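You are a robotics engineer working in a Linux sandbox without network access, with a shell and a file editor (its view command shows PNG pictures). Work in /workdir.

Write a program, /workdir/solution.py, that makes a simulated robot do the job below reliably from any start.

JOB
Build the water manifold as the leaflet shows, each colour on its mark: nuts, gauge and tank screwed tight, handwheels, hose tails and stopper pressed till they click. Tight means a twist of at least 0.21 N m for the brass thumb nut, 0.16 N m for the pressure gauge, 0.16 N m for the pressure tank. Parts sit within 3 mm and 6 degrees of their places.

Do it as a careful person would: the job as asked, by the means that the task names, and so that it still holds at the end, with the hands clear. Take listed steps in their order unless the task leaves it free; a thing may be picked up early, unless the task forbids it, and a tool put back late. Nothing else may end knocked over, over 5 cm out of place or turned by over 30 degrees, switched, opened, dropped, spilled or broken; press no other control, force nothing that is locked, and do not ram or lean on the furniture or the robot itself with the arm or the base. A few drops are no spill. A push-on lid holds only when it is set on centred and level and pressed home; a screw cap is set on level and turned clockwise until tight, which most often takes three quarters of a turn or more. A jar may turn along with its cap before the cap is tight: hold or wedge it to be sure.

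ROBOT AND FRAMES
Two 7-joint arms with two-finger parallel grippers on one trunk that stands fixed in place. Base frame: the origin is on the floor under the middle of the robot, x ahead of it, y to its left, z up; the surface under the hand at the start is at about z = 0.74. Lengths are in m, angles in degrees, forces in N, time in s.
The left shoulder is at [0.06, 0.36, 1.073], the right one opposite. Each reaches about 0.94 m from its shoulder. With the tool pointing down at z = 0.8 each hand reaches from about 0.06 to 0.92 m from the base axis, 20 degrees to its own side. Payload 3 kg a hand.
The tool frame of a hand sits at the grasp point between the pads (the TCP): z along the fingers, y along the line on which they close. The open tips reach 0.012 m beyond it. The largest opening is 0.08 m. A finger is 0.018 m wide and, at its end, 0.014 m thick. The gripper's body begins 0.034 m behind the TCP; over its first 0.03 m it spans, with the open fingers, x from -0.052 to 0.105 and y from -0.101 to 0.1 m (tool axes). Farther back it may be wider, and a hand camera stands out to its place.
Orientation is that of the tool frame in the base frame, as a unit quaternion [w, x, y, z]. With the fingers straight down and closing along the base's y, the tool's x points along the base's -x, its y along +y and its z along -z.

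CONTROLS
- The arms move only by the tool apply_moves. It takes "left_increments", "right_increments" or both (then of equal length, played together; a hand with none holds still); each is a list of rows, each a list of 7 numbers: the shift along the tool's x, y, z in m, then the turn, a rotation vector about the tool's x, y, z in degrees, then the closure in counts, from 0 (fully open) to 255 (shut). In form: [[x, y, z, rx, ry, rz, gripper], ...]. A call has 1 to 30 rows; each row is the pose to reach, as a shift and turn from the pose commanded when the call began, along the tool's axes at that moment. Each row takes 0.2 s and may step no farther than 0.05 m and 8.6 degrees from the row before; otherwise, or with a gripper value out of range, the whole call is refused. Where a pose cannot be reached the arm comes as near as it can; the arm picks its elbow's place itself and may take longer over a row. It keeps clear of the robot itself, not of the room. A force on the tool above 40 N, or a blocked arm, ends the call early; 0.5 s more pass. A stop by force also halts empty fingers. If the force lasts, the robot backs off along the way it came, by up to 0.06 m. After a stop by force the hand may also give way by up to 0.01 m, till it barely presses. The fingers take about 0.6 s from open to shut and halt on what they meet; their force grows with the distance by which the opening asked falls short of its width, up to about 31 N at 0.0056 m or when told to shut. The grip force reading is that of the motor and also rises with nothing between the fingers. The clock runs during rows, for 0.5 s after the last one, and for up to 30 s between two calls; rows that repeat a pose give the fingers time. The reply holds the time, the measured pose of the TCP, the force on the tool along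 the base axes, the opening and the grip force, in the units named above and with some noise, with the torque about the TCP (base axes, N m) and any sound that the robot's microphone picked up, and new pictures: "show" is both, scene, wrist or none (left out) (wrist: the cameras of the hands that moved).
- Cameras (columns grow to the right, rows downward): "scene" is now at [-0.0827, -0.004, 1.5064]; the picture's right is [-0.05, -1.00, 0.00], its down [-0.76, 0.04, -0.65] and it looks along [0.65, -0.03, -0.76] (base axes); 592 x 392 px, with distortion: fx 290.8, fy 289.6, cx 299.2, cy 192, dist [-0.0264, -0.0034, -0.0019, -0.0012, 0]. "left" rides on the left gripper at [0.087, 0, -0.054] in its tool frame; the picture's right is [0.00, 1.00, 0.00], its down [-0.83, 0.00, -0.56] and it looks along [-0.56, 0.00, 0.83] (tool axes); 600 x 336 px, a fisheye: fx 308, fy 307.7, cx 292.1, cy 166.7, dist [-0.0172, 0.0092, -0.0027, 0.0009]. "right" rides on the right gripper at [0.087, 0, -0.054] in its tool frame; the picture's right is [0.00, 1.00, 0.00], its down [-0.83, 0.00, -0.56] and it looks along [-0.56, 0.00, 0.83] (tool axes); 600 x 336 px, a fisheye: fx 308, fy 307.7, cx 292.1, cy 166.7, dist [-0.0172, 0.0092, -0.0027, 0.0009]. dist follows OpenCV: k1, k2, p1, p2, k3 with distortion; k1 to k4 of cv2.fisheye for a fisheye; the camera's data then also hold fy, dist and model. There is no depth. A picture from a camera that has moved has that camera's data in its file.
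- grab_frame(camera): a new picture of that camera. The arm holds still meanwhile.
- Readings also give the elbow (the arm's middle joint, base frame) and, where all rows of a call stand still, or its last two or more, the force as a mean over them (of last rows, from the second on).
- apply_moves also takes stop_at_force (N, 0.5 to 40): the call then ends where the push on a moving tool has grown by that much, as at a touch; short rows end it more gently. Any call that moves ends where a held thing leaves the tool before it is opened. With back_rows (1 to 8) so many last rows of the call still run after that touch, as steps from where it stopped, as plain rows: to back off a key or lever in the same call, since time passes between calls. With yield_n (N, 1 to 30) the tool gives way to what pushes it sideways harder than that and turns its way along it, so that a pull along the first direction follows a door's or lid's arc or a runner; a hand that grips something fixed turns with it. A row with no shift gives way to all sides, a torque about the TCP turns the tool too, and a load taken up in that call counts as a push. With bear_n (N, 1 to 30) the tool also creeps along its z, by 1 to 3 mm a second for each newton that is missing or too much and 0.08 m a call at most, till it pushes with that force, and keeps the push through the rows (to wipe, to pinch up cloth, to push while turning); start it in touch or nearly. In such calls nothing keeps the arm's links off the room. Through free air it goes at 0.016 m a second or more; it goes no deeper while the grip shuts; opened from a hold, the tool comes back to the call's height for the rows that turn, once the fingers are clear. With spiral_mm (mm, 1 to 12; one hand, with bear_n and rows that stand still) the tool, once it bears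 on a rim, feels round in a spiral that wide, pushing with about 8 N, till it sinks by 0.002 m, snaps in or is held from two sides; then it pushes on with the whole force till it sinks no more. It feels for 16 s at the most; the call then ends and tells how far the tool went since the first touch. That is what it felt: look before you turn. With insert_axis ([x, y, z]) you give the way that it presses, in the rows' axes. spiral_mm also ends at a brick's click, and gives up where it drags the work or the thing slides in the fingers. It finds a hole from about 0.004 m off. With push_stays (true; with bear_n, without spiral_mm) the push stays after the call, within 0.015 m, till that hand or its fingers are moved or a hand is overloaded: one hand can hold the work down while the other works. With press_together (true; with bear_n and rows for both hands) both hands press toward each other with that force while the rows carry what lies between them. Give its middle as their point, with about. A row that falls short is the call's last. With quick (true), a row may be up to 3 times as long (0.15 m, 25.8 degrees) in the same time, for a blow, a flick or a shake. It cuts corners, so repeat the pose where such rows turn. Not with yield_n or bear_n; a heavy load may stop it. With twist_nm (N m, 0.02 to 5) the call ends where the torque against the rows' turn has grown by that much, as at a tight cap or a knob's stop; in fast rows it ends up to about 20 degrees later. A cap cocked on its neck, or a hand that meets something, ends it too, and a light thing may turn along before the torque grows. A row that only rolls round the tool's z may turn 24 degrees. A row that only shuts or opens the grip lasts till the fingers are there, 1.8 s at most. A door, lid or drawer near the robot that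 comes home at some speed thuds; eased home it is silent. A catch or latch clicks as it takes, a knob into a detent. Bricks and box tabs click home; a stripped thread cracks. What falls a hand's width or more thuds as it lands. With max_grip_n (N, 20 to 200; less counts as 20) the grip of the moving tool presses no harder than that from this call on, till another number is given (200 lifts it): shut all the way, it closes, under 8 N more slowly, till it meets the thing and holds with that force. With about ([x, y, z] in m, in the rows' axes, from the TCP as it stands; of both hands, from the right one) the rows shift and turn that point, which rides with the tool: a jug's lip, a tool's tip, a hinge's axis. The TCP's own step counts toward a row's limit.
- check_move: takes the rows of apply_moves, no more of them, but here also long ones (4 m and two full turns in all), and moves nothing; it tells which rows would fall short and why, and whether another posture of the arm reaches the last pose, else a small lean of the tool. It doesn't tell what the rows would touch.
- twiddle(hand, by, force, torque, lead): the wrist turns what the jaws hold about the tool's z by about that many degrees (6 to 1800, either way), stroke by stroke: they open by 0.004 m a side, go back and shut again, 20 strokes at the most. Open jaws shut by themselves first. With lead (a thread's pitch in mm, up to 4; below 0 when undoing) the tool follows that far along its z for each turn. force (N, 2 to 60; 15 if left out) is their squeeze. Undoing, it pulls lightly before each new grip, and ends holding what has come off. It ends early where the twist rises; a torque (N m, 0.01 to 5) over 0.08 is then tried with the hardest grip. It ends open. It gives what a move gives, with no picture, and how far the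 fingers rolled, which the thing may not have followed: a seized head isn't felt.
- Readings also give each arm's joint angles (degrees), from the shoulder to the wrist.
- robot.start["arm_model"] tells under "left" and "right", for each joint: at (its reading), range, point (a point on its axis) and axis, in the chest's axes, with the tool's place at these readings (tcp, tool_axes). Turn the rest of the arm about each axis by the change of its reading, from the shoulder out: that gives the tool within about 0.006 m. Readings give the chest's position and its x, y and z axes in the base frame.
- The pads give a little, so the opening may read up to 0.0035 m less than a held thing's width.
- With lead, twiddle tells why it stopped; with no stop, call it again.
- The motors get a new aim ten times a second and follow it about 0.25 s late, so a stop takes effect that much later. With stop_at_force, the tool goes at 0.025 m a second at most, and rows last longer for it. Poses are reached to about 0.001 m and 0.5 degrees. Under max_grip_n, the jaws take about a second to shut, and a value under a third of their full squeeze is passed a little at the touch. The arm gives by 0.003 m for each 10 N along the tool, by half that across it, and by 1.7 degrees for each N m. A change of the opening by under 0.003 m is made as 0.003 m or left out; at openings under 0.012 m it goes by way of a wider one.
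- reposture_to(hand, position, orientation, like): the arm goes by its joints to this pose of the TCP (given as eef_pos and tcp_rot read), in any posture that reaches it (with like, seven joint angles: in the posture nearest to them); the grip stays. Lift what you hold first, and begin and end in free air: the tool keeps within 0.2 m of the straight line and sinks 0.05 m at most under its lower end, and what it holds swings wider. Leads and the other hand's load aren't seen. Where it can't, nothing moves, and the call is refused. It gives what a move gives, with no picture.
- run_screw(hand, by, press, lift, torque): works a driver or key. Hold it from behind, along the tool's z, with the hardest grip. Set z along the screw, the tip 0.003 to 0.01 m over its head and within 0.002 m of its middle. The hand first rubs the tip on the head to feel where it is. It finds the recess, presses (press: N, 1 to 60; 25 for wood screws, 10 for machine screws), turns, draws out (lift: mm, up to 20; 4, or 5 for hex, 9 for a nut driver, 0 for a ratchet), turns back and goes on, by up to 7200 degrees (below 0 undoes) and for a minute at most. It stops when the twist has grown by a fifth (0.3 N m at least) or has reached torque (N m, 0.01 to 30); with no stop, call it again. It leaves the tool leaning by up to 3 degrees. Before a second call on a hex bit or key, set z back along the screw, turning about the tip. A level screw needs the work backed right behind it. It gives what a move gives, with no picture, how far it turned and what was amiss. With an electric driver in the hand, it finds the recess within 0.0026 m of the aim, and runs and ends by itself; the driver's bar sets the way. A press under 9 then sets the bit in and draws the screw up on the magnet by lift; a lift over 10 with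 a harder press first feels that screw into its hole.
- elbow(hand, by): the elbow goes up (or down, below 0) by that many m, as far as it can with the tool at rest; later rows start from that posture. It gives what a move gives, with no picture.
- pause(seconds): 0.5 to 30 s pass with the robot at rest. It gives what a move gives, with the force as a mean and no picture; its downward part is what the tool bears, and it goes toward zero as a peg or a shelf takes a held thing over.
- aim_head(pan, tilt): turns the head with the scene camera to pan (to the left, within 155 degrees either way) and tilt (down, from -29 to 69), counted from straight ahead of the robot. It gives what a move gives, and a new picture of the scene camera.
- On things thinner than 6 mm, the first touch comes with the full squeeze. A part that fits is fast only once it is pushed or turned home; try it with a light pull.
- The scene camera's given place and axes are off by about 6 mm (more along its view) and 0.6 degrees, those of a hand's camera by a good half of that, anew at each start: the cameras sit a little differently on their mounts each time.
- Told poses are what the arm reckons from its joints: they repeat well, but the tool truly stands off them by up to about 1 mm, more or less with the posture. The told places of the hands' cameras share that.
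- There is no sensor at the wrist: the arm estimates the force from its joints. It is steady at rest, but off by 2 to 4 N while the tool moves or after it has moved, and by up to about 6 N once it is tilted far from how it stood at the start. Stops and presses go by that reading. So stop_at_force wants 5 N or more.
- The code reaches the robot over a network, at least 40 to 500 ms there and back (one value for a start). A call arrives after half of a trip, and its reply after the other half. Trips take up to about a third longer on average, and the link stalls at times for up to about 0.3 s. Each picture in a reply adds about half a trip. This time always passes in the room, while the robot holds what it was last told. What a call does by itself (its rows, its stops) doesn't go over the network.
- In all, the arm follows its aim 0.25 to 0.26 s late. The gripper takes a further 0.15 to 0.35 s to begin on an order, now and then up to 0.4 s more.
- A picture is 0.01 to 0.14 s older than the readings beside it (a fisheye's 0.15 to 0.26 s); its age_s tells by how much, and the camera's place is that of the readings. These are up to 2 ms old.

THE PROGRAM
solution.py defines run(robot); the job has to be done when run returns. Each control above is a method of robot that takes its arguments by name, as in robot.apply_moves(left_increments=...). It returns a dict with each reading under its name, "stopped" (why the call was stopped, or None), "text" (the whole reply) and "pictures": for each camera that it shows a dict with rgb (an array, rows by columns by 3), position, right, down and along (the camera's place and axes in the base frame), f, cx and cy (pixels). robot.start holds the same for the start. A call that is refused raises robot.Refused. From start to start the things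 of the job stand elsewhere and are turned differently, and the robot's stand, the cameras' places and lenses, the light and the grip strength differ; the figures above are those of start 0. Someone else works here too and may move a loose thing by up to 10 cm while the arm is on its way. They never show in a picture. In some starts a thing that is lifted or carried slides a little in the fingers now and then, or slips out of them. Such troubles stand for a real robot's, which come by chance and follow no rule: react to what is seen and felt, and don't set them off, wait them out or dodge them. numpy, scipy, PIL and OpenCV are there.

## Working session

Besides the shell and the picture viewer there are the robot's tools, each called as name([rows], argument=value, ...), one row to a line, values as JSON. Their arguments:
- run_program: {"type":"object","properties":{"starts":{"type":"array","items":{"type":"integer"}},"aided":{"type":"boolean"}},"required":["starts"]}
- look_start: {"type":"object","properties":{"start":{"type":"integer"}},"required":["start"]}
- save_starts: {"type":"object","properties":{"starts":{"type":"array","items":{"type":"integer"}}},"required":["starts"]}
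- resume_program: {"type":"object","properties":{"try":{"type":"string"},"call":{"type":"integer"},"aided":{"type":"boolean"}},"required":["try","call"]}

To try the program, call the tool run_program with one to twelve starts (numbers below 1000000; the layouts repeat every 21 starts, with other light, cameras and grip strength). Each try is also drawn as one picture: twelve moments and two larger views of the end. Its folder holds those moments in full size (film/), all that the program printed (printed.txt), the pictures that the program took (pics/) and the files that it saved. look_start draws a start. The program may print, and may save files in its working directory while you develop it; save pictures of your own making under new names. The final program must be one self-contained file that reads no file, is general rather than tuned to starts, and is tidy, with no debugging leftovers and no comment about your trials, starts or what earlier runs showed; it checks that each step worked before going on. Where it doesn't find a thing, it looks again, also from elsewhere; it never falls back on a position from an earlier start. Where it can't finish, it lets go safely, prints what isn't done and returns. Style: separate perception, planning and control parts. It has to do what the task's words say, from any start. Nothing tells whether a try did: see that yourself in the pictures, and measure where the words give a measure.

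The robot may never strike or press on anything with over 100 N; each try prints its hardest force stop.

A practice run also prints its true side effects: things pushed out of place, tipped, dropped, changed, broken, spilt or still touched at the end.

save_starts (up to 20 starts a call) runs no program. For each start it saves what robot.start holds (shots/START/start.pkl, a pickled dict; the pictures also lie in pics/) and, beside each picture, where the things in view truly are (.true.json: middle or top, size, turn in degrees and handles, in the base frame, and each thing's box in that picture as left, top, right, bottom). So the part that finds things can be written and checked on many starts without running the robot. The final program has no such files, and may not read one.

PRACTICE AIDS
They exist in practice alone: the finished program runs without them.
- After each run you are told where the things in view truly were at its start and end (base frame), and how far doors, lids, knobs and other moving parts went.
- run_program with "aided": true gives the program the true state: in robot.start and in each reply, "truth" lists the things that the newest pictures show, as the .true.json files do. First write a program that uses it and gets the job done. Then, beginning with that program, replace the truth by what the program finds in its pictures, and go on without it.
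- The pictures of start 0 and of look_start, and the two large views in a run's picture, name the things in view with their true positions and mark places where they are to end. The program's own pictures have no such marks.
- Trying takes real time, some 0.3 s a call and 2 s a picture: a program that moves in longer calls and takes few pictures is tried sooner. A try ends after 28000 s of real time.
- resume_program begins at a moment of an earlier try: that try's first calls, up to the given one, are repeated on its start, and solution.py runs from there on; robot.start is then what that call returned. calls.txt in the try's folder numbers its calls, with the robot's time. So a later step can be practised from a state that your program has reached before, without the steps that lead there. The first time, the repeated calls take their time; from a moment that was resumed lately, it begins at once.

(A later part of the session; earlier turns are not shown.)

```bash
cd /workdir; cat dev/src/60_control.py
```

```text
# ======================================================================================
# Control: the hands
# ======================================================================================

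class Setback(Exception):
    """An action failed in a way that can be made good. `spot` is where things may have moved."""

    def __init__(self, hand, reason, spot=None):
        super().__init__(reason)
        self.hand, self.spot = hand, spot


class Dropped(Setback):
    """The held part has left the hand."""


class Unfinished(Exception):
    """The job cannot be taken any further."""


class Link:
    """The robot, its newest readings and the number of clicks that it has heard."""

    def __init__(self, robot):
        self.robot, self.reading, self.clicks = robot, robot.start, 0

    def call(self, control, **arguments):
        self.reading = getattr(self.robot, control)(**arguments)
        sounds = [line for line in self.reading["text"].splitlines() if line.startswith("heard")]
        self.clicks += any("snap" in sound or "click" in sound for sound in sounds)
        log_call(control, arguments, self.reading)  #DBG
        return self.reading["stopped"] or ""


class Hand:
    """One arm with its gripper and camera. Its poses are true ones: the calibration is allowed for."""

    MOST_ROWS = 30

    def __init__(self, side, link):
        start = link.reading
        self.side, self.link, self.load, self.unreached = side, link, None, None
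        self.outward = 1 if side == "left" else -1
        self.chain = Chain(start["arm_model"][side], Pose(start["chest position"], np.transpose(start["chest axes"])))
        self.calibration = Calibration(self.chain)
        self.opening = self.gap
        self.camera = self.told_tool.inverse() @ self.view().told

    def read(self, name):
        return self.link.reading[f"{self.side}_{name}"]

    @property
    def joints(self):
        return np.radians(self.read("joint angles"))

    @property
    def gap(self):
        return self.read("finger_gap")

    @property
    def told_tool(self):
        return Pose(self.read("eef_pos"), Rotation.from_quat(np.roll(self.read("tcp_rot"), -1)).as_matrix())

    @property
    def tool(self):
        return self.calibration.deflection(self.joints) @ self.told_tool @ self.calibration.fingers

    @property
    def held(self):
        return Body(self.load.kind, self.tool @ self.load.pose)

    def view(self):
        return View(self.link.reading["pictures"][self.side], self.side, self.joints, self.told_tool, self.gap).calibrate(self.calibration)

    def rows(self, origin, poses):
        rows, previous = [], np.zeros(3)
        for pose in poses:
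            rotation = np.degrees(Rotation.from_matrix(origin.R.T @ pose.R).as_rotvec())
            previous = min(rotation, rotation - 360 * unit(rotation), key=lambda vector: norm(vector - previous))
            rows.append([*origin.local(pose.p).tolist(), *previous.tolist(), int(round(255 * (1 - self.opening / WIDEST_OPENING)))])
        return {f"{self.side}_increments": rows}

    def can_follow(self, poses):
        rows = self.rows(self.tool, poses[::-(len(poses) // self.MOST_ROWS + 1)][::-1])
        reply = self.link.robot.check_move(**rows)
        log_check(rows, reply)  #DBG
        return not any("fall short" in key for key in reply)

    def command(self, control, **arguments):
        """Uses a control of the robot; returns why it stopped early, if it did."""
        stopped, self.unreached = self.link.call(control, **arguments), None
        if self.load and ("left the tool" in stopped or self.gap < 4 * MM):
            lost, self.load = self.held, None
            raise Dropped(self, f"the {lost.kind.name} slipped out of the hand", lost.centre)
        return stopped

    def follow(self, poses, show="none", **options):
        """Plays the poses as rows; returns why the robot stopped early, if it did."""
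        origin, stopped = self.unreached or self.tool, ""
        while poses and not stopped:
            batch, poses = poses[:self.MOST_ROWS], poses[self.MOST_ROWS:]
            stopped = self.command("apply_moves", **self.rows(origin, batch), show="none" if poses else show, **options)
            origin = batch[-1]
        return stopped

    def go(self, poses, **options):
        if self.follow(poses, **options) or not self.tool.is_near(poses[-1], 8 * MM, 3):
            raise Setback(self, "the arm did not get to its pose", self.tool.p)

    def swing_to(self, pose, joints):
        """Goes to the pose by the arm's joints, in the posture nearest to these angles."""
        orientation = np.roll(Rotation.from_matrix(pose.R).as_quat(), 1).tolist()
        try:
            self.command("reposture_to", hand=self.side, position=pose.p.tolist(), orientation=orientation, like=np.degrees(joints).tolist())
        except self.link.robot.Refused as refusal:
            say("REFUSED", refusal)  #DBG
            return False
        return True

    def look(self, poses=()):
        """Goes along the poses and takes a picture at rest."""
        poses = list(poses) or [self.tool]
        self.go(poses + poses[-1:] * 2, show="wrist")
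        return self.view()

    def settle(self, goal):
        for tolerance in (MM, 0.7 * MM):
            if not self.tool.is_near(goal, tolerance, 0.7):
                self.go(line(self.tool, goal) + [goal])

    def feel(self, goal, force, step):
        """Moves towards the goal until something pushes back with this force; tells whether it did."""
        stopped = self.follow(line(self.unreached or self.tool, goal, step), stop_at_force=force)
        if not stopped and norm(self.tool.p - goal.p) > 1.5 * MM:
            self.unreached = goal   # rows count from the pose that the arm was last told
        return bool(stopped)

    def feel_for_hole(self):
        self.follow([self.tool] * 2, bear_n=12, spiral_mm=4, insert_axis=(-UP @ self.tool.R).tolist())
        self.relax()

    def relax(self):
        """Ends whatever push the arm keeps up: a stop by force makes it hold the pose that it has."""
        self.feel(self.tool.shifted(2 * MM * UP), 0.5, 0.5 * MM)

    def set_opening(self, opening, **options):
        self.opening = opening
        self.follow([self.tool] * 2, **options)

    def take(self, aim):
        """Shuts on a part at the aim, which the pads centre between them."""
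        self.set_opening(0, max_grip_n=200)
        if not -5 * MM < self.gap - aim.load.width < 3 * MM:
            self.set_opening(aim.opening)
            raise Setback(self, f"the fingers missed the {aim.load.kind.name}", aim.tool.p)
        self.load = replace(aim.load, pose=aim.load.pose.shifted(self.tool.local(aim.tool.p) * [1, 0, 1]))

    def let_go(self, opening, distance):
        self.load, self.opening = None, opening
        self.go([self.tool] * 2 + line(self.tool, self.tool.backed(distance), 20 * MM))

    def roll(self, degrees, opening, **options):
        """Sets the fingers, then rolls the tool about its z; returns how far it rolled."""
        start, before, self.opening = self.tool, self.joints, opening
        angles = np.linspace(0, degrees, int(np.ceil(abs(degrees) / ROW_ROLL)) + 1)
        stopped = self.follow([start] + [start.turned(turn(start.z, angle)) for angle in angles], **options)
        return self.chain.roll_range(before)[1] - self.chain.roll_range(self.joints)[1] if stopped else degrees

    def tighten(self, torque, pitch):
        """Turns what lies between the fingers clockwise; tells whether its twist rose to the torque."""
        stopped = self.command("twiddle", hand=self.side, by=180, force=25, torque=torque, lead=pitch / MM)
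        self.opening = self.gap
        return "rose to the torque" in stopped


# ======================================================================================
# Control: the job
# ======================================================================================

SEAT_TOLERANCE = 2.8 * MM
TWIST_GUARD = 0.35         # N m at which a long stroke ends early


class Assembler:
    """Takes each part through the actions that its state calls for, and makes setbacks good."""

    MOST_ACTIONS, MOST_SURVEYS = 24, 4

    def __init__(self, robot):
        self.link = Link(robot)
        self.hands = [Hand(side, self.link) for side in SIDES]
        self.scene = self.planner = self.aim = None
        self.done, self.turned, self.unconfirmed, self.clicks_before, self.surveys = [], {}, [], 0, 0

    def build(self):
        self.survey()
        for slot in SLOTS:
            checkpoint(self, slot)  #DBG
            self.install(slot)

    def install(self, slot):
        self.planner.start_afresh()
        for _ in range(self.MOST_ACTIONS):
            try:
                if slot not in self.scene.filled or any(hand.load for hand in self.hands):
                    self.advance(slot)
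                elif self.finish(slot):
                    self.done.append(slot)
                    return
            except Setback as setback:
                self.recover(setback)
        raise Unfinished(f"the {slot} did not go home")

    def advance(self, slot):
        hand = next((hand for hand in self.hands if hand.load), None)
        if hand is None:
            return self.fetch(slot.kind)
        wanted = hand.load.kind is slot.kind and slot not in self.scene.filled
        if wanted and (aim := self.planner.seating(hand, hand.load)):
            self.seat(aim, slot)
        elif wanted and (aims := self.planner.hand_over(hand, hand.load)):
            self.hand_over(*aims)
        else:
            self.set_down(hand)

    def recover(self, setback):
        count_setback(setback)  #DBG
        hand = setback.hand
        if self.aim and not isinstance(setback, Dropped):
            self.planner.refuse(self.aim)
        self.aim = None
        try:
            hand.follow(line(hand.tool, hand.tool.shifted(0.05 * UP) if hand.load else hand.tool.backed(0.05), 15 * MM))
            if setback.spot is not None:
                self.search(setback.spot)
        except Setback as second:
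            say("SETBACK in recovery", second)  #DBG
            if isinstance(second, Dropped):
                self.recover(second)

    # ---- Moving about

    def travel(self, hand, goal, alone=True, then=()):
        """The rows to a goal, checked with the robot; the other hand first makes room unless both are needed."""
        if alone:
            self.park(self.hands[1 - self.hands.index(hand)])
        obstacles = self.scene and Obstacles(self.scene)
        poses = route(hand, goal, obstacles)
        if poses and not keeps_posture(hand, [*poses, *then], self.scene):
            self.reposture(hand, goal, obstacles)
            poses = route(hand, goal, obstacles)
        if poses is None or not hand.can_follow([*poses, *then]):
            raise Setback(hand, "the arm cannot get there")
        return poses

    @staticmethod
    def reposture(hand, goal, obstacles):
        """Brings the arm into its elbow-up posture: over the goal if it can, else where it is."""
        rise = line(hand.tool, aloft(hand, hand.tool))
        if not hand.tool.is_near(rise[-1], 5 * MM, 5):
            if not hand.can_follow(rise):
                return
            hand.go(rise)
        poses = [aloft(hand, goal), hand.tool]
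        for pose, joints, solved in zip(poses, *hand.chain.solve(poses)):
            if solved and (not obstacles or swings_clear(hand, joints, obstacles)) and hand.swing_to(pose, joints):
                return

    def park(self, hand):
        goal = parking_pose(hand)
        if not hand.tool.is_near(goal, 0.02, 10):
            hand.go(self.travel(hand, goal, alone=False))

    def hover(self, aim, goal):
        """Takes the hand to a pose short of its aim and returns its view from there."""
        self.aim = aim
        say("aim", describe(aim))  #DBG
        view = aim.hand.look(self.travel(aim.hand, goal, then=[aim.tool]))
        keep(self, view, aim)  #DBG
        return view

    # ---- Looking

    def views_from(self, hand, poses):
        views = []
        for pose in poses:
            try:
                views.append(hand.look(self.travel(hand, pose)))
            except Setback as setback:
                say("SETBACK in looking", setback)  #DBG
                if isinstance(setback, Dropped):
                    raise
        return views

    def survey(self):
        """Looks over the whole bench and finds everything anew; the first time it also calibrates the cameras."""
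        while self.surveys < self.MOST_SURVEYS:
            overviews = [view for hand in self.hands for view in self.views_from(hand, [overview_pose(hand, self.surveys)])]
            attempt, self.surveys = self.surveys, self.surveys + 1
            block = find_block(overviews)
            if block is None:
                continue
            views = [view for hand in self.hands[::-1] for view in self.views_from(hand, survey_poses(hand, block, attempt))]
            if self.take_in(views, block):
                return self.look_again([body for body in self.scene.loose if body.doubtful])
        raise Unfinished("the bench does not show what is needed")

    def take_in(self, views, block):
        close = [view for view in views if norm(view.pose.p - block.p) < 0.36]
        calibrations = {hand.side: hand.calibration for hand in self.hands}
        if {view.side for view in close} != set(SIDES):
            return False
        if self.scene:
            fit = fit_marks(self.scene, block, close, FLAT)
        else:
            fit = calibrate(calibrations, close, block)
            for side, calibration in calibrations.items():
                calibration.learn_fingers([view.calibrate(calibration) for view in views if view.side == side])
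        say("survey agreement", round(fit.agreement, 2), fit.body.pose.p, heading(fit.body.pose.x))  #DBG
        views = [view.calibrate(calibrations[view.side]) for view in views]
        block = fit.body.pose
        board = fit.agreement > 0.5 and find_board(views, block)
        leaflet = board and find_leaflet(views, board)
        if not leaflet:
            return False
        self.scene = Scene(block, board, leaflet, self.scene.filled if self.scene else [], self.turned, self.hands)
        self.planner = Planner(self.scene, self.hands)
        find_parts(self.scene, views)
        keep_survey(self, views)  #DBG
        return True

    def look_round(self, spot):
        return [view for aim in self.planner.lookouts(spot) for view in self.views_from(aim.hand, [aim.tool])]

    def search(self, spot):
        """Looks round a spot from two sides and brings the scene up to date."""
        if views := self.look_round(spot):
            if not follow_block(self.scene, views) and norm((spot - self.scene.block.p)[:2]) < 0.2:
                return self.survey()
            forget_moved(self.scene, views)
            find_parts(self.scene, views)
            keep_survey(self, views)  #DBG

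    def look_again(self, bodies):
        """Finds these loose parts anew, from close by."""
        for body in bodies:
            if body in self.scene.loose and self.planner.lookouts(body.centre):
                self.scene.loose.remove(body)
                self.search(body.centre)

    # ---- Handling

    def fetch(self, kind):
        aim = self.planner.fetch(kind)
        if aim is None:
            self.look_again([body for body in self.scene.loose if body.kind is kind])
            aim = self.planner.fetch(kind)
        if aim is None:
            nudge = next(filter(None, (self.planner.nudge(body) for body in self.scene.loose if body.kind is kind)), None)
            return self.push(*nudge) if nudge else self.survey()
        hand, wanted = aim.hand, aim.body.kind is kind
        hand.opening = aim.opening
        view = self.hover(aim, aim.tool.backed(HOVER))
        body = confirm(aim.body, view, self.scene)
        self.scene.loose.remove(aim.body)
        if body is None:
            self.unconfirmed.append(aim.body.centre)
            if (norm(self.unconfirmed - aim.body.centre) < 2 * MM).sum() < 3:
                raise Setback(hand, f"the {aim.body.kind.name} does not show where it was", aim.body.centre)
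            body = aim.body   # other views keep showing it just there, so the fingers will tell
        self.scene.loose.append(body)
        if moved := forget_moved(self.scene, [view]):
            self.aim = None
            raise Setback(hand, f"the {moved[0].kind.name} has moved", moved[0].centre)
        if aim := self.planner.grip(body, wanted=wanted):
            self.pick_up(aim)

    def push(self, start, end):
        hand, start.hand.opening = start.hand, 0
        self.hover(start, start.tool.backed(HOVER))
        if hand.feel(start.tool, 9, 5 * MM):
            raise Setback(hand, "the hand met something", start.tool.p)
        self.scene.loose.remove(start.body)
        hand.feel(end.tool, 8, 4 * MM)
        clear = hand.tool.shifted(5 * MM * unit(start.tool.p - end.tool.p))
        hand.follow([clear] + line(clear, clear.backed(HOVER), 20 * MM))
        self.search(end.body.centre)

    def pick_up(self, aim):
        self.aim, hand = aim, aim.hand
        say("pick", describe(aim))  #DBG
        hand.opening = aim.opening
        hand.go(self.travel(hand, aim.tool.backed(HOVER), then=[aim.tool]) + [aim.tool.backed(0.045)] * 2)
        self.reach_in(aim)
        self.scene.loose.remove(aim.body)
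        hand.go(line(hand.tool, hand.tool.shifted(0.03 * UP), 8 * MM))

    @staticmethod
    def reach_in(aim):
        hand = aim.hand
        touched = hand.feel(aim.tool, 8, 5 * MM)
        if not hand.tool.is_near(aim.tool, 4 * MM if touched else 6 * MM, 3):
            raise Setback(hand, "the hand met something", aim.tool.p)
        if not touched:
            hand.settle(aim.tool)
        hand.take(aim)

    def hand_over(self, give, take):
        giver, taker = give.hand, take.hand
        views = [self.hover(give, give.tool)]
        self.aim, taker.opening = take, take.opening
        views.append(taker.look(self.travel(taker, take.tool.backed(HOVER), alone=False, then=[take.tool])))
        keep(self, views[-1], take)  #DBG
        giver.load = see_load(giver.load, views, self.scene)
        take = replace(take, tool=giver.held.pose @ take.load.pose.inverse())
        taker.go(line(taker.tool, take.tool.backed(0.05)) + [take.tool.backed(0.05)])
        self.reach_in(take)
        giver.let_go(give.opening, HOVER)

    def set_down(self, hand):
        aim = self.planner.resting_place(hand, hand.load)
        if aim is None:
            raise Unfinished(f"there is no free place for the {hand.load.kind.name}")
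        hand.load = see_load(hand.load, [self.hover(aim, aim.tool.shifted(0.03 * UP))], self.scene)
        goal = aim.body.pose @ hand.load.pose.inverse()
        hand.go(line(hand.tool, goal.shifted(0.012 * UP)))
        hand.feel(goal.shifted(-8 * MM * UP), 5, 1.5 * MM)
        self.scene.loose.append(hand.held)
        hand.let_go(aim.opening, 0.05)

    def seat(self, aim, slot):
        hand, kind = aim.hand, slot.kind
        view = self.hover(aim, over_slot(aim.tool, kind))
        self.clicks_before, self.turned[slot] = self.link.clicks, 0
        for attempt in range(3):
            self.line_up(hand, slot, view)
            if kind.is_tippy:
                self.touch_rim(hand, slot)
            for force in (7, 13):
                if not self.has_entered(hand, slot):
                    hand.feel(self.holding(hand, slot, kind.entered - 6 * MM), force, 2 * MM)
            if not self.has_entered(hand, slot):
                keep(self, hand.look(), aim)  #DBG
                if misjudged := self.height_of(hand, slot) > kind.touch + 1.2 * MM:
                    self.learn_from_touch(hand, slot)
                if attempt or not misjudged:
                    hand.feel_for_hole()
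            if self.has_entered(hand, slot):
                if kind.is_tippy:
                    self.start_thread(hand, slot)
                self.scene.filled.append(slot)
                return hand.let_go(aim.opening, 0.035)
            rise = max(kind.touch + 12 * MM - self.height_of(hand, slot), 5 * MM)
            view = hand.look(line(hand.tool, hand.tool.shifted(rise * UP), 8 * MM))
            keep(self, view, aim)  #DBG
        raise Setback(hand, f"the {kind.name} did not go in")

    def line_up(self, hand, slot, view):
        """Brings the held part just over its slot, by where the view shows the two."""
        for _ in range(3):
            hand.load = see_load(hand.load, [view], self.scene)
            if not follow_block(self.scene, [view], [hand.held]):
                raise Setback(hand, "the block does not show where it was", self.scene.block.p)
            goal = self.holding(hand, slot, slot.kind.touch + 4 * MM)
            if hand.tool.is_near(goal.shifted((hand.tool.p[2] - goal.p[2]) * UP), 3 * MM, 0.3 if slot.kind is PLATE else 3):
                break
            view = hand.look(line(hand.tool, goal.shifted(4 * MM * UP)))
            keep(self, view, self.aim)  #DBG
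        hand.settle(goal)

    def touch_rim(self, hand, slot):
        """Stands the held part beside its shallow hole for a moment, to know at what height it meets the block."""
        aside = 11 * MM * np.sign(slot.x) * self.scene.block.x
        hand.go([self.holding(hand, slot, 5 * MM).shifted(aside)] * 2)
        if hand.feel(self.holding(hand, slot, -7 * MM).shifted(aside), 7, 1.5 * MM):
            self.learn_from_touch(hand, slot)
        hand.go([self.holding(hand, slot, 4 * MM).shifted(aside)] * 2)
        hand.settle(self.holding(hand, slot, 4 * MM))

    def learn_from_touch(self, hand, slot):
        """Shifts the load along the camera's line of sight, which a view leaves least sure, to where it touches."""
        excess = np.clip(self.height_of(hand, slot) - slot.kind.touch, -4 * MM, 4 * MM)
        sight = hand.load.pose.apply(slot.kind.middle) - hand.camera.p
        say("touch excess %.1f" % (excess / MM))  #DBG
        hand.load = replace(hand.load, pose=hand.load.pose.shifted(sight * excess / max(-hand.tool.R[2] @ sight, 0.7 * norm(sight))))

    def holding(self, hand, slot, height):
        """The pose of the hand that holds its part upright over the slot, with the foot at this height."""
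        place, part = slot.pose(self.scene.block, height), hand.held.pose
        if slot.kind is PLATE:
            axes = place.R @ turn(UP, 180 * (part.x @ place.x < 0))
        else:
            axes = swing(part.z, UP) @ part.R
        return Pose(place.p, axes) @ hand.load.pose.inverse()

    def height_of(self, hand, slot):
        return hand.held.pose.p[2] - self.scene.block.p[2]

    def has_entered(self, hand, slot):
        kind = slot.kind
        say("height %.1f entered %.1f off" % (self.height_of(hand, slot) / MM, kind.entered / MM), (hand.held.pose.p - slot.pose(self.scene.block, 0).p)[:2] / MM)  #DBG
        return self.height_of(hand, slot) < kind.lodged

    def start_thread(self, hand, slot):
        """Screws the held part in by a first stroke, and tries with a light pull whether the thread has caught."""
        start, axis = hand.tool, hand.held.pose.p
        stroke = [start.turned(turn(-UP, angle), axis).shifted(-slot.kind.pitch * angle / 360 * UP)
                  for angle in np.linspace(0, FIRST_STROKE, int(FIRST_STROKE / ROW_TURN) + 2)]
        hand.follow([pose.shifted(-1.5 * MM * UP) for pose in stroke[:-1]] + stroke[-1:], twist_nm=TWIST_GUARD)
        self.turned[slot] = FIRST_STROKE
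        rest = hand.tool
        hand.feel(rest.shifted(5 * MM * UP), 6, MM)
        say("pull rise %.1f" % ((hand.tool.p[2] - rest.p[2]) / MM), "sank %.1f" % ((start.p[2] - rest.p[2]) / MM))  #DBG
        if hand.tool.p[2] > rest.p[2] + 3 * MM:
            raise Setback(hand, f"the thread of the {slot.kind.name} did not catch")
        hand.go([rest])

    # ---- Making fast

    def finish(self, slot):
        """Presses or screws home a part that is in its slot; tells whether it then sits as it should."""
        kind = slot.kind
        height, width, _ = kind.grips[0] if kind.turns else (0, 0, 0)
        tcp, opening = (height + 2) * MM, opening_for(width * MM, 10 * MM)
        if not kind.turns:
            tcp, opening = kind.length + FINGER_REACH, 0
        aim = self.planner.over(slot, kind.seated + tcp, opening)
        if aim is None:
            raise Unfinished(f"no hand gets at the {slot}")
        aim.hand.opening = opening
        proud = self.inspect(slot, self.hover(aim, aim.tool.backed(0.05)))
        if kind.turns:
            tight = self.screw(aim.hand, slot, tcp, opening)
            return self.inspect(slot, aim.hand.look(line(aim.hand.tool, aim.hand.tool.backed(0.05)))) < SEAT_TOLERANCE and tight
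        if kind.clicks:
            return self.press(aim.hand, slot, tcp, (34, 38))
        return proud < SEAT_TOLERANCE or self.press(aim.hand, slot, tcp, (14,))

    def inspect(self, slot, view):
        """How far the part stands proud of its seat; a part that does not show there is looked for from elsewhere."""
        follow_block(self.scene, [view])
        share, proud = see_slot(slot, [view], self.scene)
        keep(self, view, self.aim)  #DBG
        if share > 0.3:
            return proud
        spot = slot.pose(self.scene.block, 0).p
        views = self.look_round(spot)
        if views and follow_block(self.scene, views) and see_slot(slot, views, self.scene)[0] < 0.3:
            self.scene.filled.remove(slot)
        raise Setback(self.aim.hand, f"the {slot.kind.name} does not show in its place", spot)

    def press(self, hand, slot, tcp, forces):
        """Presses with the shut fingertips until the part clicks; tells whether it did or else feels seated."""
        seat = Pose(slot.pose(self.scene.block, slot.kind.seated + tcp).p, hand.tool.R)
        hand.go(line(hand.tool, seat.backed(slot.kind.lodged - slot.kind.seated + 0.01)))
        if not hand.feel(seat.backed(-10 * MM), 6, 2 * MM) and hand.tool.p[2] < seat.p[2] - 6 * MM:
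            self.scene.filled.remove(slot)
            self.turned.pop(slot)
            raise Setback(hand, f"the fingers found no {slot.kind.name} in its place", seat.p)
        say("press from %.1f" % ((hand.tool.p[2] - seat.p[2]) / MM))  #DBG
        for force in forces:
            if self.link.clicks == self.clicks_before or not slot.kind.clicks:
                hand.feel(seat.backed(-0.016), force, MM)
                say("press to %.1f" % ((hand.tool.p[2] - seat.p[2]) / MM), self.link.clicks - self.clicks_before)  #DBG
        proud = hand.tool.p[2] - seat.p[2]
        hand.go(line(hand.tool, seat.backed(0.025)))
        return self.link.clicks > self.clicks_before or proud < (0.5 * MM if slot.kind.clicks else SEAT_TOLERANCE)

    def screw(self, hand, slot, tcp, opening):
        """Runs the part down its thread in long strokes, then tightens it; tells whether it took the torque."""
        kind, stalls = slot.kind, 0
        while True:
            to_go = 360 * kind.turns - 60 - self.turned[slot]
            hand.roll(hand.chain.roll_range(hand.joints)[0], opening)
            height = max(kind.entered - kind.pitch * self.turned[slot] / 360, kind.seated)
            goal = Pose(slot.pose(self.scene.block, height + tcp).p, tool_axes(spin_of(hand.tool.R))) @ hand.calibration.fingers
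            if not hand.tool.is_near(goal, 5 * MM, 5):
                hand.go(line(hand.tool, goal.backed(0.03)))
                if hand.feel(goal, 9, 5 * MM):
                    raise Setback(hand, f"the fingers met the {kind.name}")
            hand.settle(goal)
            if to_go < 30 or stalls > 2:
                break
            stroke = min(to_go, hand.chain.roll_range(hand.joints)[1])
            rolled = hand.roll(stroke, 0, twist_nm=TWIST_GUARD, max_grip_n=20)
            self.turned[slot] += rolled
            stalls += rolled != stroke
        margins = (0.06,) * (4 + int(max(to_go, 0) / 180)) + (0.04, 0.02)
        return any(hand.tighten(kind.torque + margin, kind.pitch) for margin in margins)

    # ---- Leaving

    def leave(self):
        """Puts down what is still held and takes both hands clear of the work."""
        for hand in self.hands:
            for action in (self.set_down, self.park) if hand.load else (self.park,):
                try:
                    action(hand)
                except (Setback, Unfinished) as trouble:
                    print(f"The {hand.side} hand could not get clear: {trouble}.")


def run(robot):
    assembler = Assembler(robot)
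    assembler = resume(assembler, robot)  #DBG
    try:
        assembler.build()
    except (Unfinished, Setback, robot.Refused) as trouble:
        print(f"Stopped: {trouble}.")
    assembler.leave()
    left = [str(slot) for slot in SLOTS if slot not in assembler.done]
    print("Not done: " + "; ".join(left) + "." if left else "The manifold is built.")
```

```bash
cd /workdir; tail -22 runs/023_start28/calls.log | cut -c1-420; grep -c SETBACK runs/023_*/log.txt; grep SETBACK runs/023_start{22,44,25,73,32}/log.txt
```

```text
136 251.6 523 r apply_moves 2 {} [0.4732, -0.0601, 0.7698] spin 89.8 tilt 7.1 gap 0.0478 F [-1.4, -0.4, -0.4] T [0.23, -0.2, 0.05] q [16.1, 29.4, 15.2, 133.6, -43.9, 15.9, -18.6] elb [0.27, -0.277, 1.309]  []
137 253.6 530 r apply_moves 2 {'max_grip_n': 200} [0.4731, -0.0601, 0.7697] spin 89.8 tilt 7.1 gap 0.0313 F [-1.3, -1.0, 0.3] T [0.07, -0.18, 0.06] q [16.1, 29.4, 15.3, 133.6, -43.9, 16.0, -18.7] elb [0.27, -0.277, 1.309]  []
138 255.0 535 r apply_moves 4 {} [0.4725, -0.0604, 0.7997] spin 89.8 tilt 7.1 gap 0.0313 F [1.4, 1.2, -2.8] T [0.06, 0.09, -0.2] q [12.6, 24.8, 19.5, 135.6, -39.3, 18.8, -22.6] elb [0.252, -0.289, 1.3268]  []
140 257.3 542 r apply_moves 7 {} [0.5763, -0.0591, 0.8709] spin 89.8 tilt 7.3 gap 0.0313 F [-0.1, -0.2, -1.8] T [0.02, -0.12, -0.14] q [2.9, 25.8, 27.6, 120.8, -28.6, 32.7, -38.6] elb [0.261, -0.3119, 1.3258]  []
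141 259.1 549 r apply_moves 3 {} [0.5743, -0.059, 0.8568] spin 89.8 tilt 7.2 gap 0.0313 F [-0.3, -0.1, -1.6] T [-0.02, 0.16, 0.01] q [4.2, 27.3, 26.2, 120.5, -30.4, 32.1, -37.1] elb [0.2679, -0.3082, 1.3199]  []
142 260.9 555 r apply_moves 3 {} [0.5756, -0.0595, 0.8573] spin 89.8 tilt 7.6 gap 0.0313 F [0.6, 0.4, -1.9] T [-0.07, 0.1, -0.21] q [4.1, 27.2, 26.1, 120.6, -30.6, 31.5, -37.0] elb [0.2669, -0.309, 1.3199]  []
143 262.6 561 r apply_moves 3 {} [0.575, -0.06, 0.858] spin 89.5 tilt 7.3 gap 0.0313 F [0.9, 0.8, -2.1] T [0.09, 0.12, 0.04] q [4.0, 27.1, 26.2, 120.5, -30.2, 32.0, -37.0] elb [0.2669, -0.309, 1.3199]  []
144 263.7 562 r apply_moves 2 {} [0.5753, -0.0607, 0.8532] spin 89.5 tilt 7.3 gap 0.0313 F [-0.1, 1.3, -1.2] T [0.05, 0.01, 0.08] q [4.3, 27.7, 25.8, 120.4, -30.8, 31.5, -36.7] elb [0.2699, -0.308, 1.3181]  []
145 268.3 572 r apply_moves 20 {'stop_at_force': 7} [0.5753, -0.0604, 0.8199] spin 89.9 tilt 7.7 gap 0.0313 F [-0.1, 0.6, -0.2] T [0.01, -0.21, 0.05] q [6.7, 31.7, 22.7, 119.6, -34.5, 28.3, -34.1] elb [0.2861, -0.301, 1.3021] stopped in row 20 (right hand): the force on the tool changed by as much as was asked; the commanded pose now lies on the row's line, as far []
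146 269.9 575 r apply_moves 4 {} [0.5696, -0.0605, 0.8537] spin 89.9 tilt 7.7 gap 0.0463 F [0.5, 0.6, -1.1] T [0.04, 0.06, -0.12] q [4.6, 26.9, 25.6, 121.6, -31.1, 30.9, -36.4] elb [0.2658, -0.3081, 1.321]  []
148 271.6 581 r apply_moves 4 {} [0.5758, -0.058, 0.8749] spin 90.2 tilt 0.3 gap 0.0 F [-0.2, 0.0, -1.1] T [0.15, -0.12, -0.02] q [0.4, 27.9, 30.9, 116.0, -21.5, 41.8, -45.5] elb [0.2701, -0.3161, 1.319]  []
150 279.3 595 r apply_moves 12 {} [0.5385, -0.3992, 1.2228] spin 19.8 tilt 0.4 gap 0.0 F [0.4, 0.5, -1.0] T [0.05, 0.2, -0.13] q [-23.3, -15.3, 16.2, 112.3, 4.0, 82.3, -28.1] elb [0.0631, -0.3361, 1.3989]  []
152 283.0 602 l apply_moves 14 {} [0.5799, 0.3943, 0.8312] spin 61.8 tilt 15.5 gap 0.0442 F [0.8, 1.0, 0.5] T [-0.01, 0.12, 0.02] q [14.7, 22.2, -20.3, 129.8, 40.9, 36.8, 22.8] elb [0.2519, 0.3391, 1.336]  []
153 286.3 608 l apply_moves 4 {} [0.5792, 0.408, 0.8798] spin 61.7 tilt 15.6 gap 0.0442 F [0.5, -0.5, -0.8] T [0.09, 0.08, -0.04] q [15.4, 15.7, -23.6, 130.5, 34.0, 41.4, 27.2] elb [0.221, 0.3499, 1.3571]  []
154 291.1 616 l apply_moves 4 {} [0.5792, 0.4216, 0.9279] spin 61.8 tilt 15.5 gap 0.0442 F [0.8, 0.9, -1.3] T [-0.03, 0.21, -0.05] q [15.4, 9.9, -25.9, 129.8, 27.7, 46.6, 31.4] elb [0.1929, 0.361, 1.3712]  []
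155 295.4 625 l apply_moves 4 {} [0.5778, 0.4346, 0.9757] spin 61.8 tilt 15.5 gap 0.0442 F [1.1, 1.4, 0.0] T [-0.1, 0.11, 0.04] q [14.8, 4.8, -27.3, 128.0, 22.4, 52.4, 34.8] elb [0.1661, 0.371, 1.382]  []
156 300.3 633 l apply_moves 4 {} [0.5772, 0.4486, 1.0243] spin 61.7 tilt 15.6 gap 0.0442 F [0.1, -0.7, -0.4] T [0.02, 0.11, -0.01] q [13.8, 0.8, -28.1, 124.8, 18.4, 58.8, 37.3] elb [0.1439, 0.3789, 1.388]  []
157 304.5 639 l apply_moves 4 {} [0.5762, 0.4616, 1.0723] spin 61.7 tilt 15.6 gap 0.0442 F [0.4, 0.6, -0.4] T [-0.09, 0.14, 0.07] q [12.8, -2.0, -28.4, 120.4, 15.7, 65.5, 39.1] elb [0.1279, 0.3851, 1.3911]  []
158 309.8 647 l apply_moves 4 {} [0.5756, 0.4747, 1.1204] spin 61.7 tilt 15.6 gap 0.0442 F [1.6, -0.1, -0.7] T [-0.05, 0.23, -0.13] q [11.8, -3.6, -28.8, 114.9, 14.1, 72.4, 40.1] elb [0.1188, 0.3881, 1.3928]  []
159 314.7 653 l apply_moves 4 {} [0.5749, 0.4887, 1.1683] spin 61.7 tilt 15.6 gap 0.0442 F [1.6, 1.2, -1.8] T [-0.17, 0.27, 0.01] q [10.8, -3.9, -29.3, 108.2, 13.4, 79.6, 40.5] elb [0.1168, 0.3898, 1.3929]  []
160 319.3 658 l apply_moves 4 {} [0.5747, 0.5009, 1.2164] spin 61.7 tilt 15.6 gap 0.0442 F [0.2, 0.6, -0.2] T [-0.03, 0.11, 0.03] q [9.8, -2.9, -29.9, 100.1, 13.5, 87.0, 40.5] elb [0.122, 0.3908, 1.392]  []
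161 323.7 664 l apply_moves 4 {} [0.5742, 0.5151, 1.2652] spin 61.7 tilt 15.6 gap 0.0442 F [0.0, -0.1, -0.3] T [0.07, -0.03, -0.03] q [8.4, -0.3, -30.9, 90.3, 14.6, 95.0, 39.8] elb [0.134, 0.3921, 1.3891]  []
runs/023_start22/log.txt:0
runs/023_start25/log.txt:2
runs/023_start28/log.txt:11
runs/023_start32/log.txt:0
runs/023_start44/log.txt:0
runs/023_start73/log.txt:0
runs/023_start25/log.txt: 400   932 SETBACK the arm cannot get there
runs/023_start25/log.txt: 433   995 SETBACK the fingers missed the red handwheel
```

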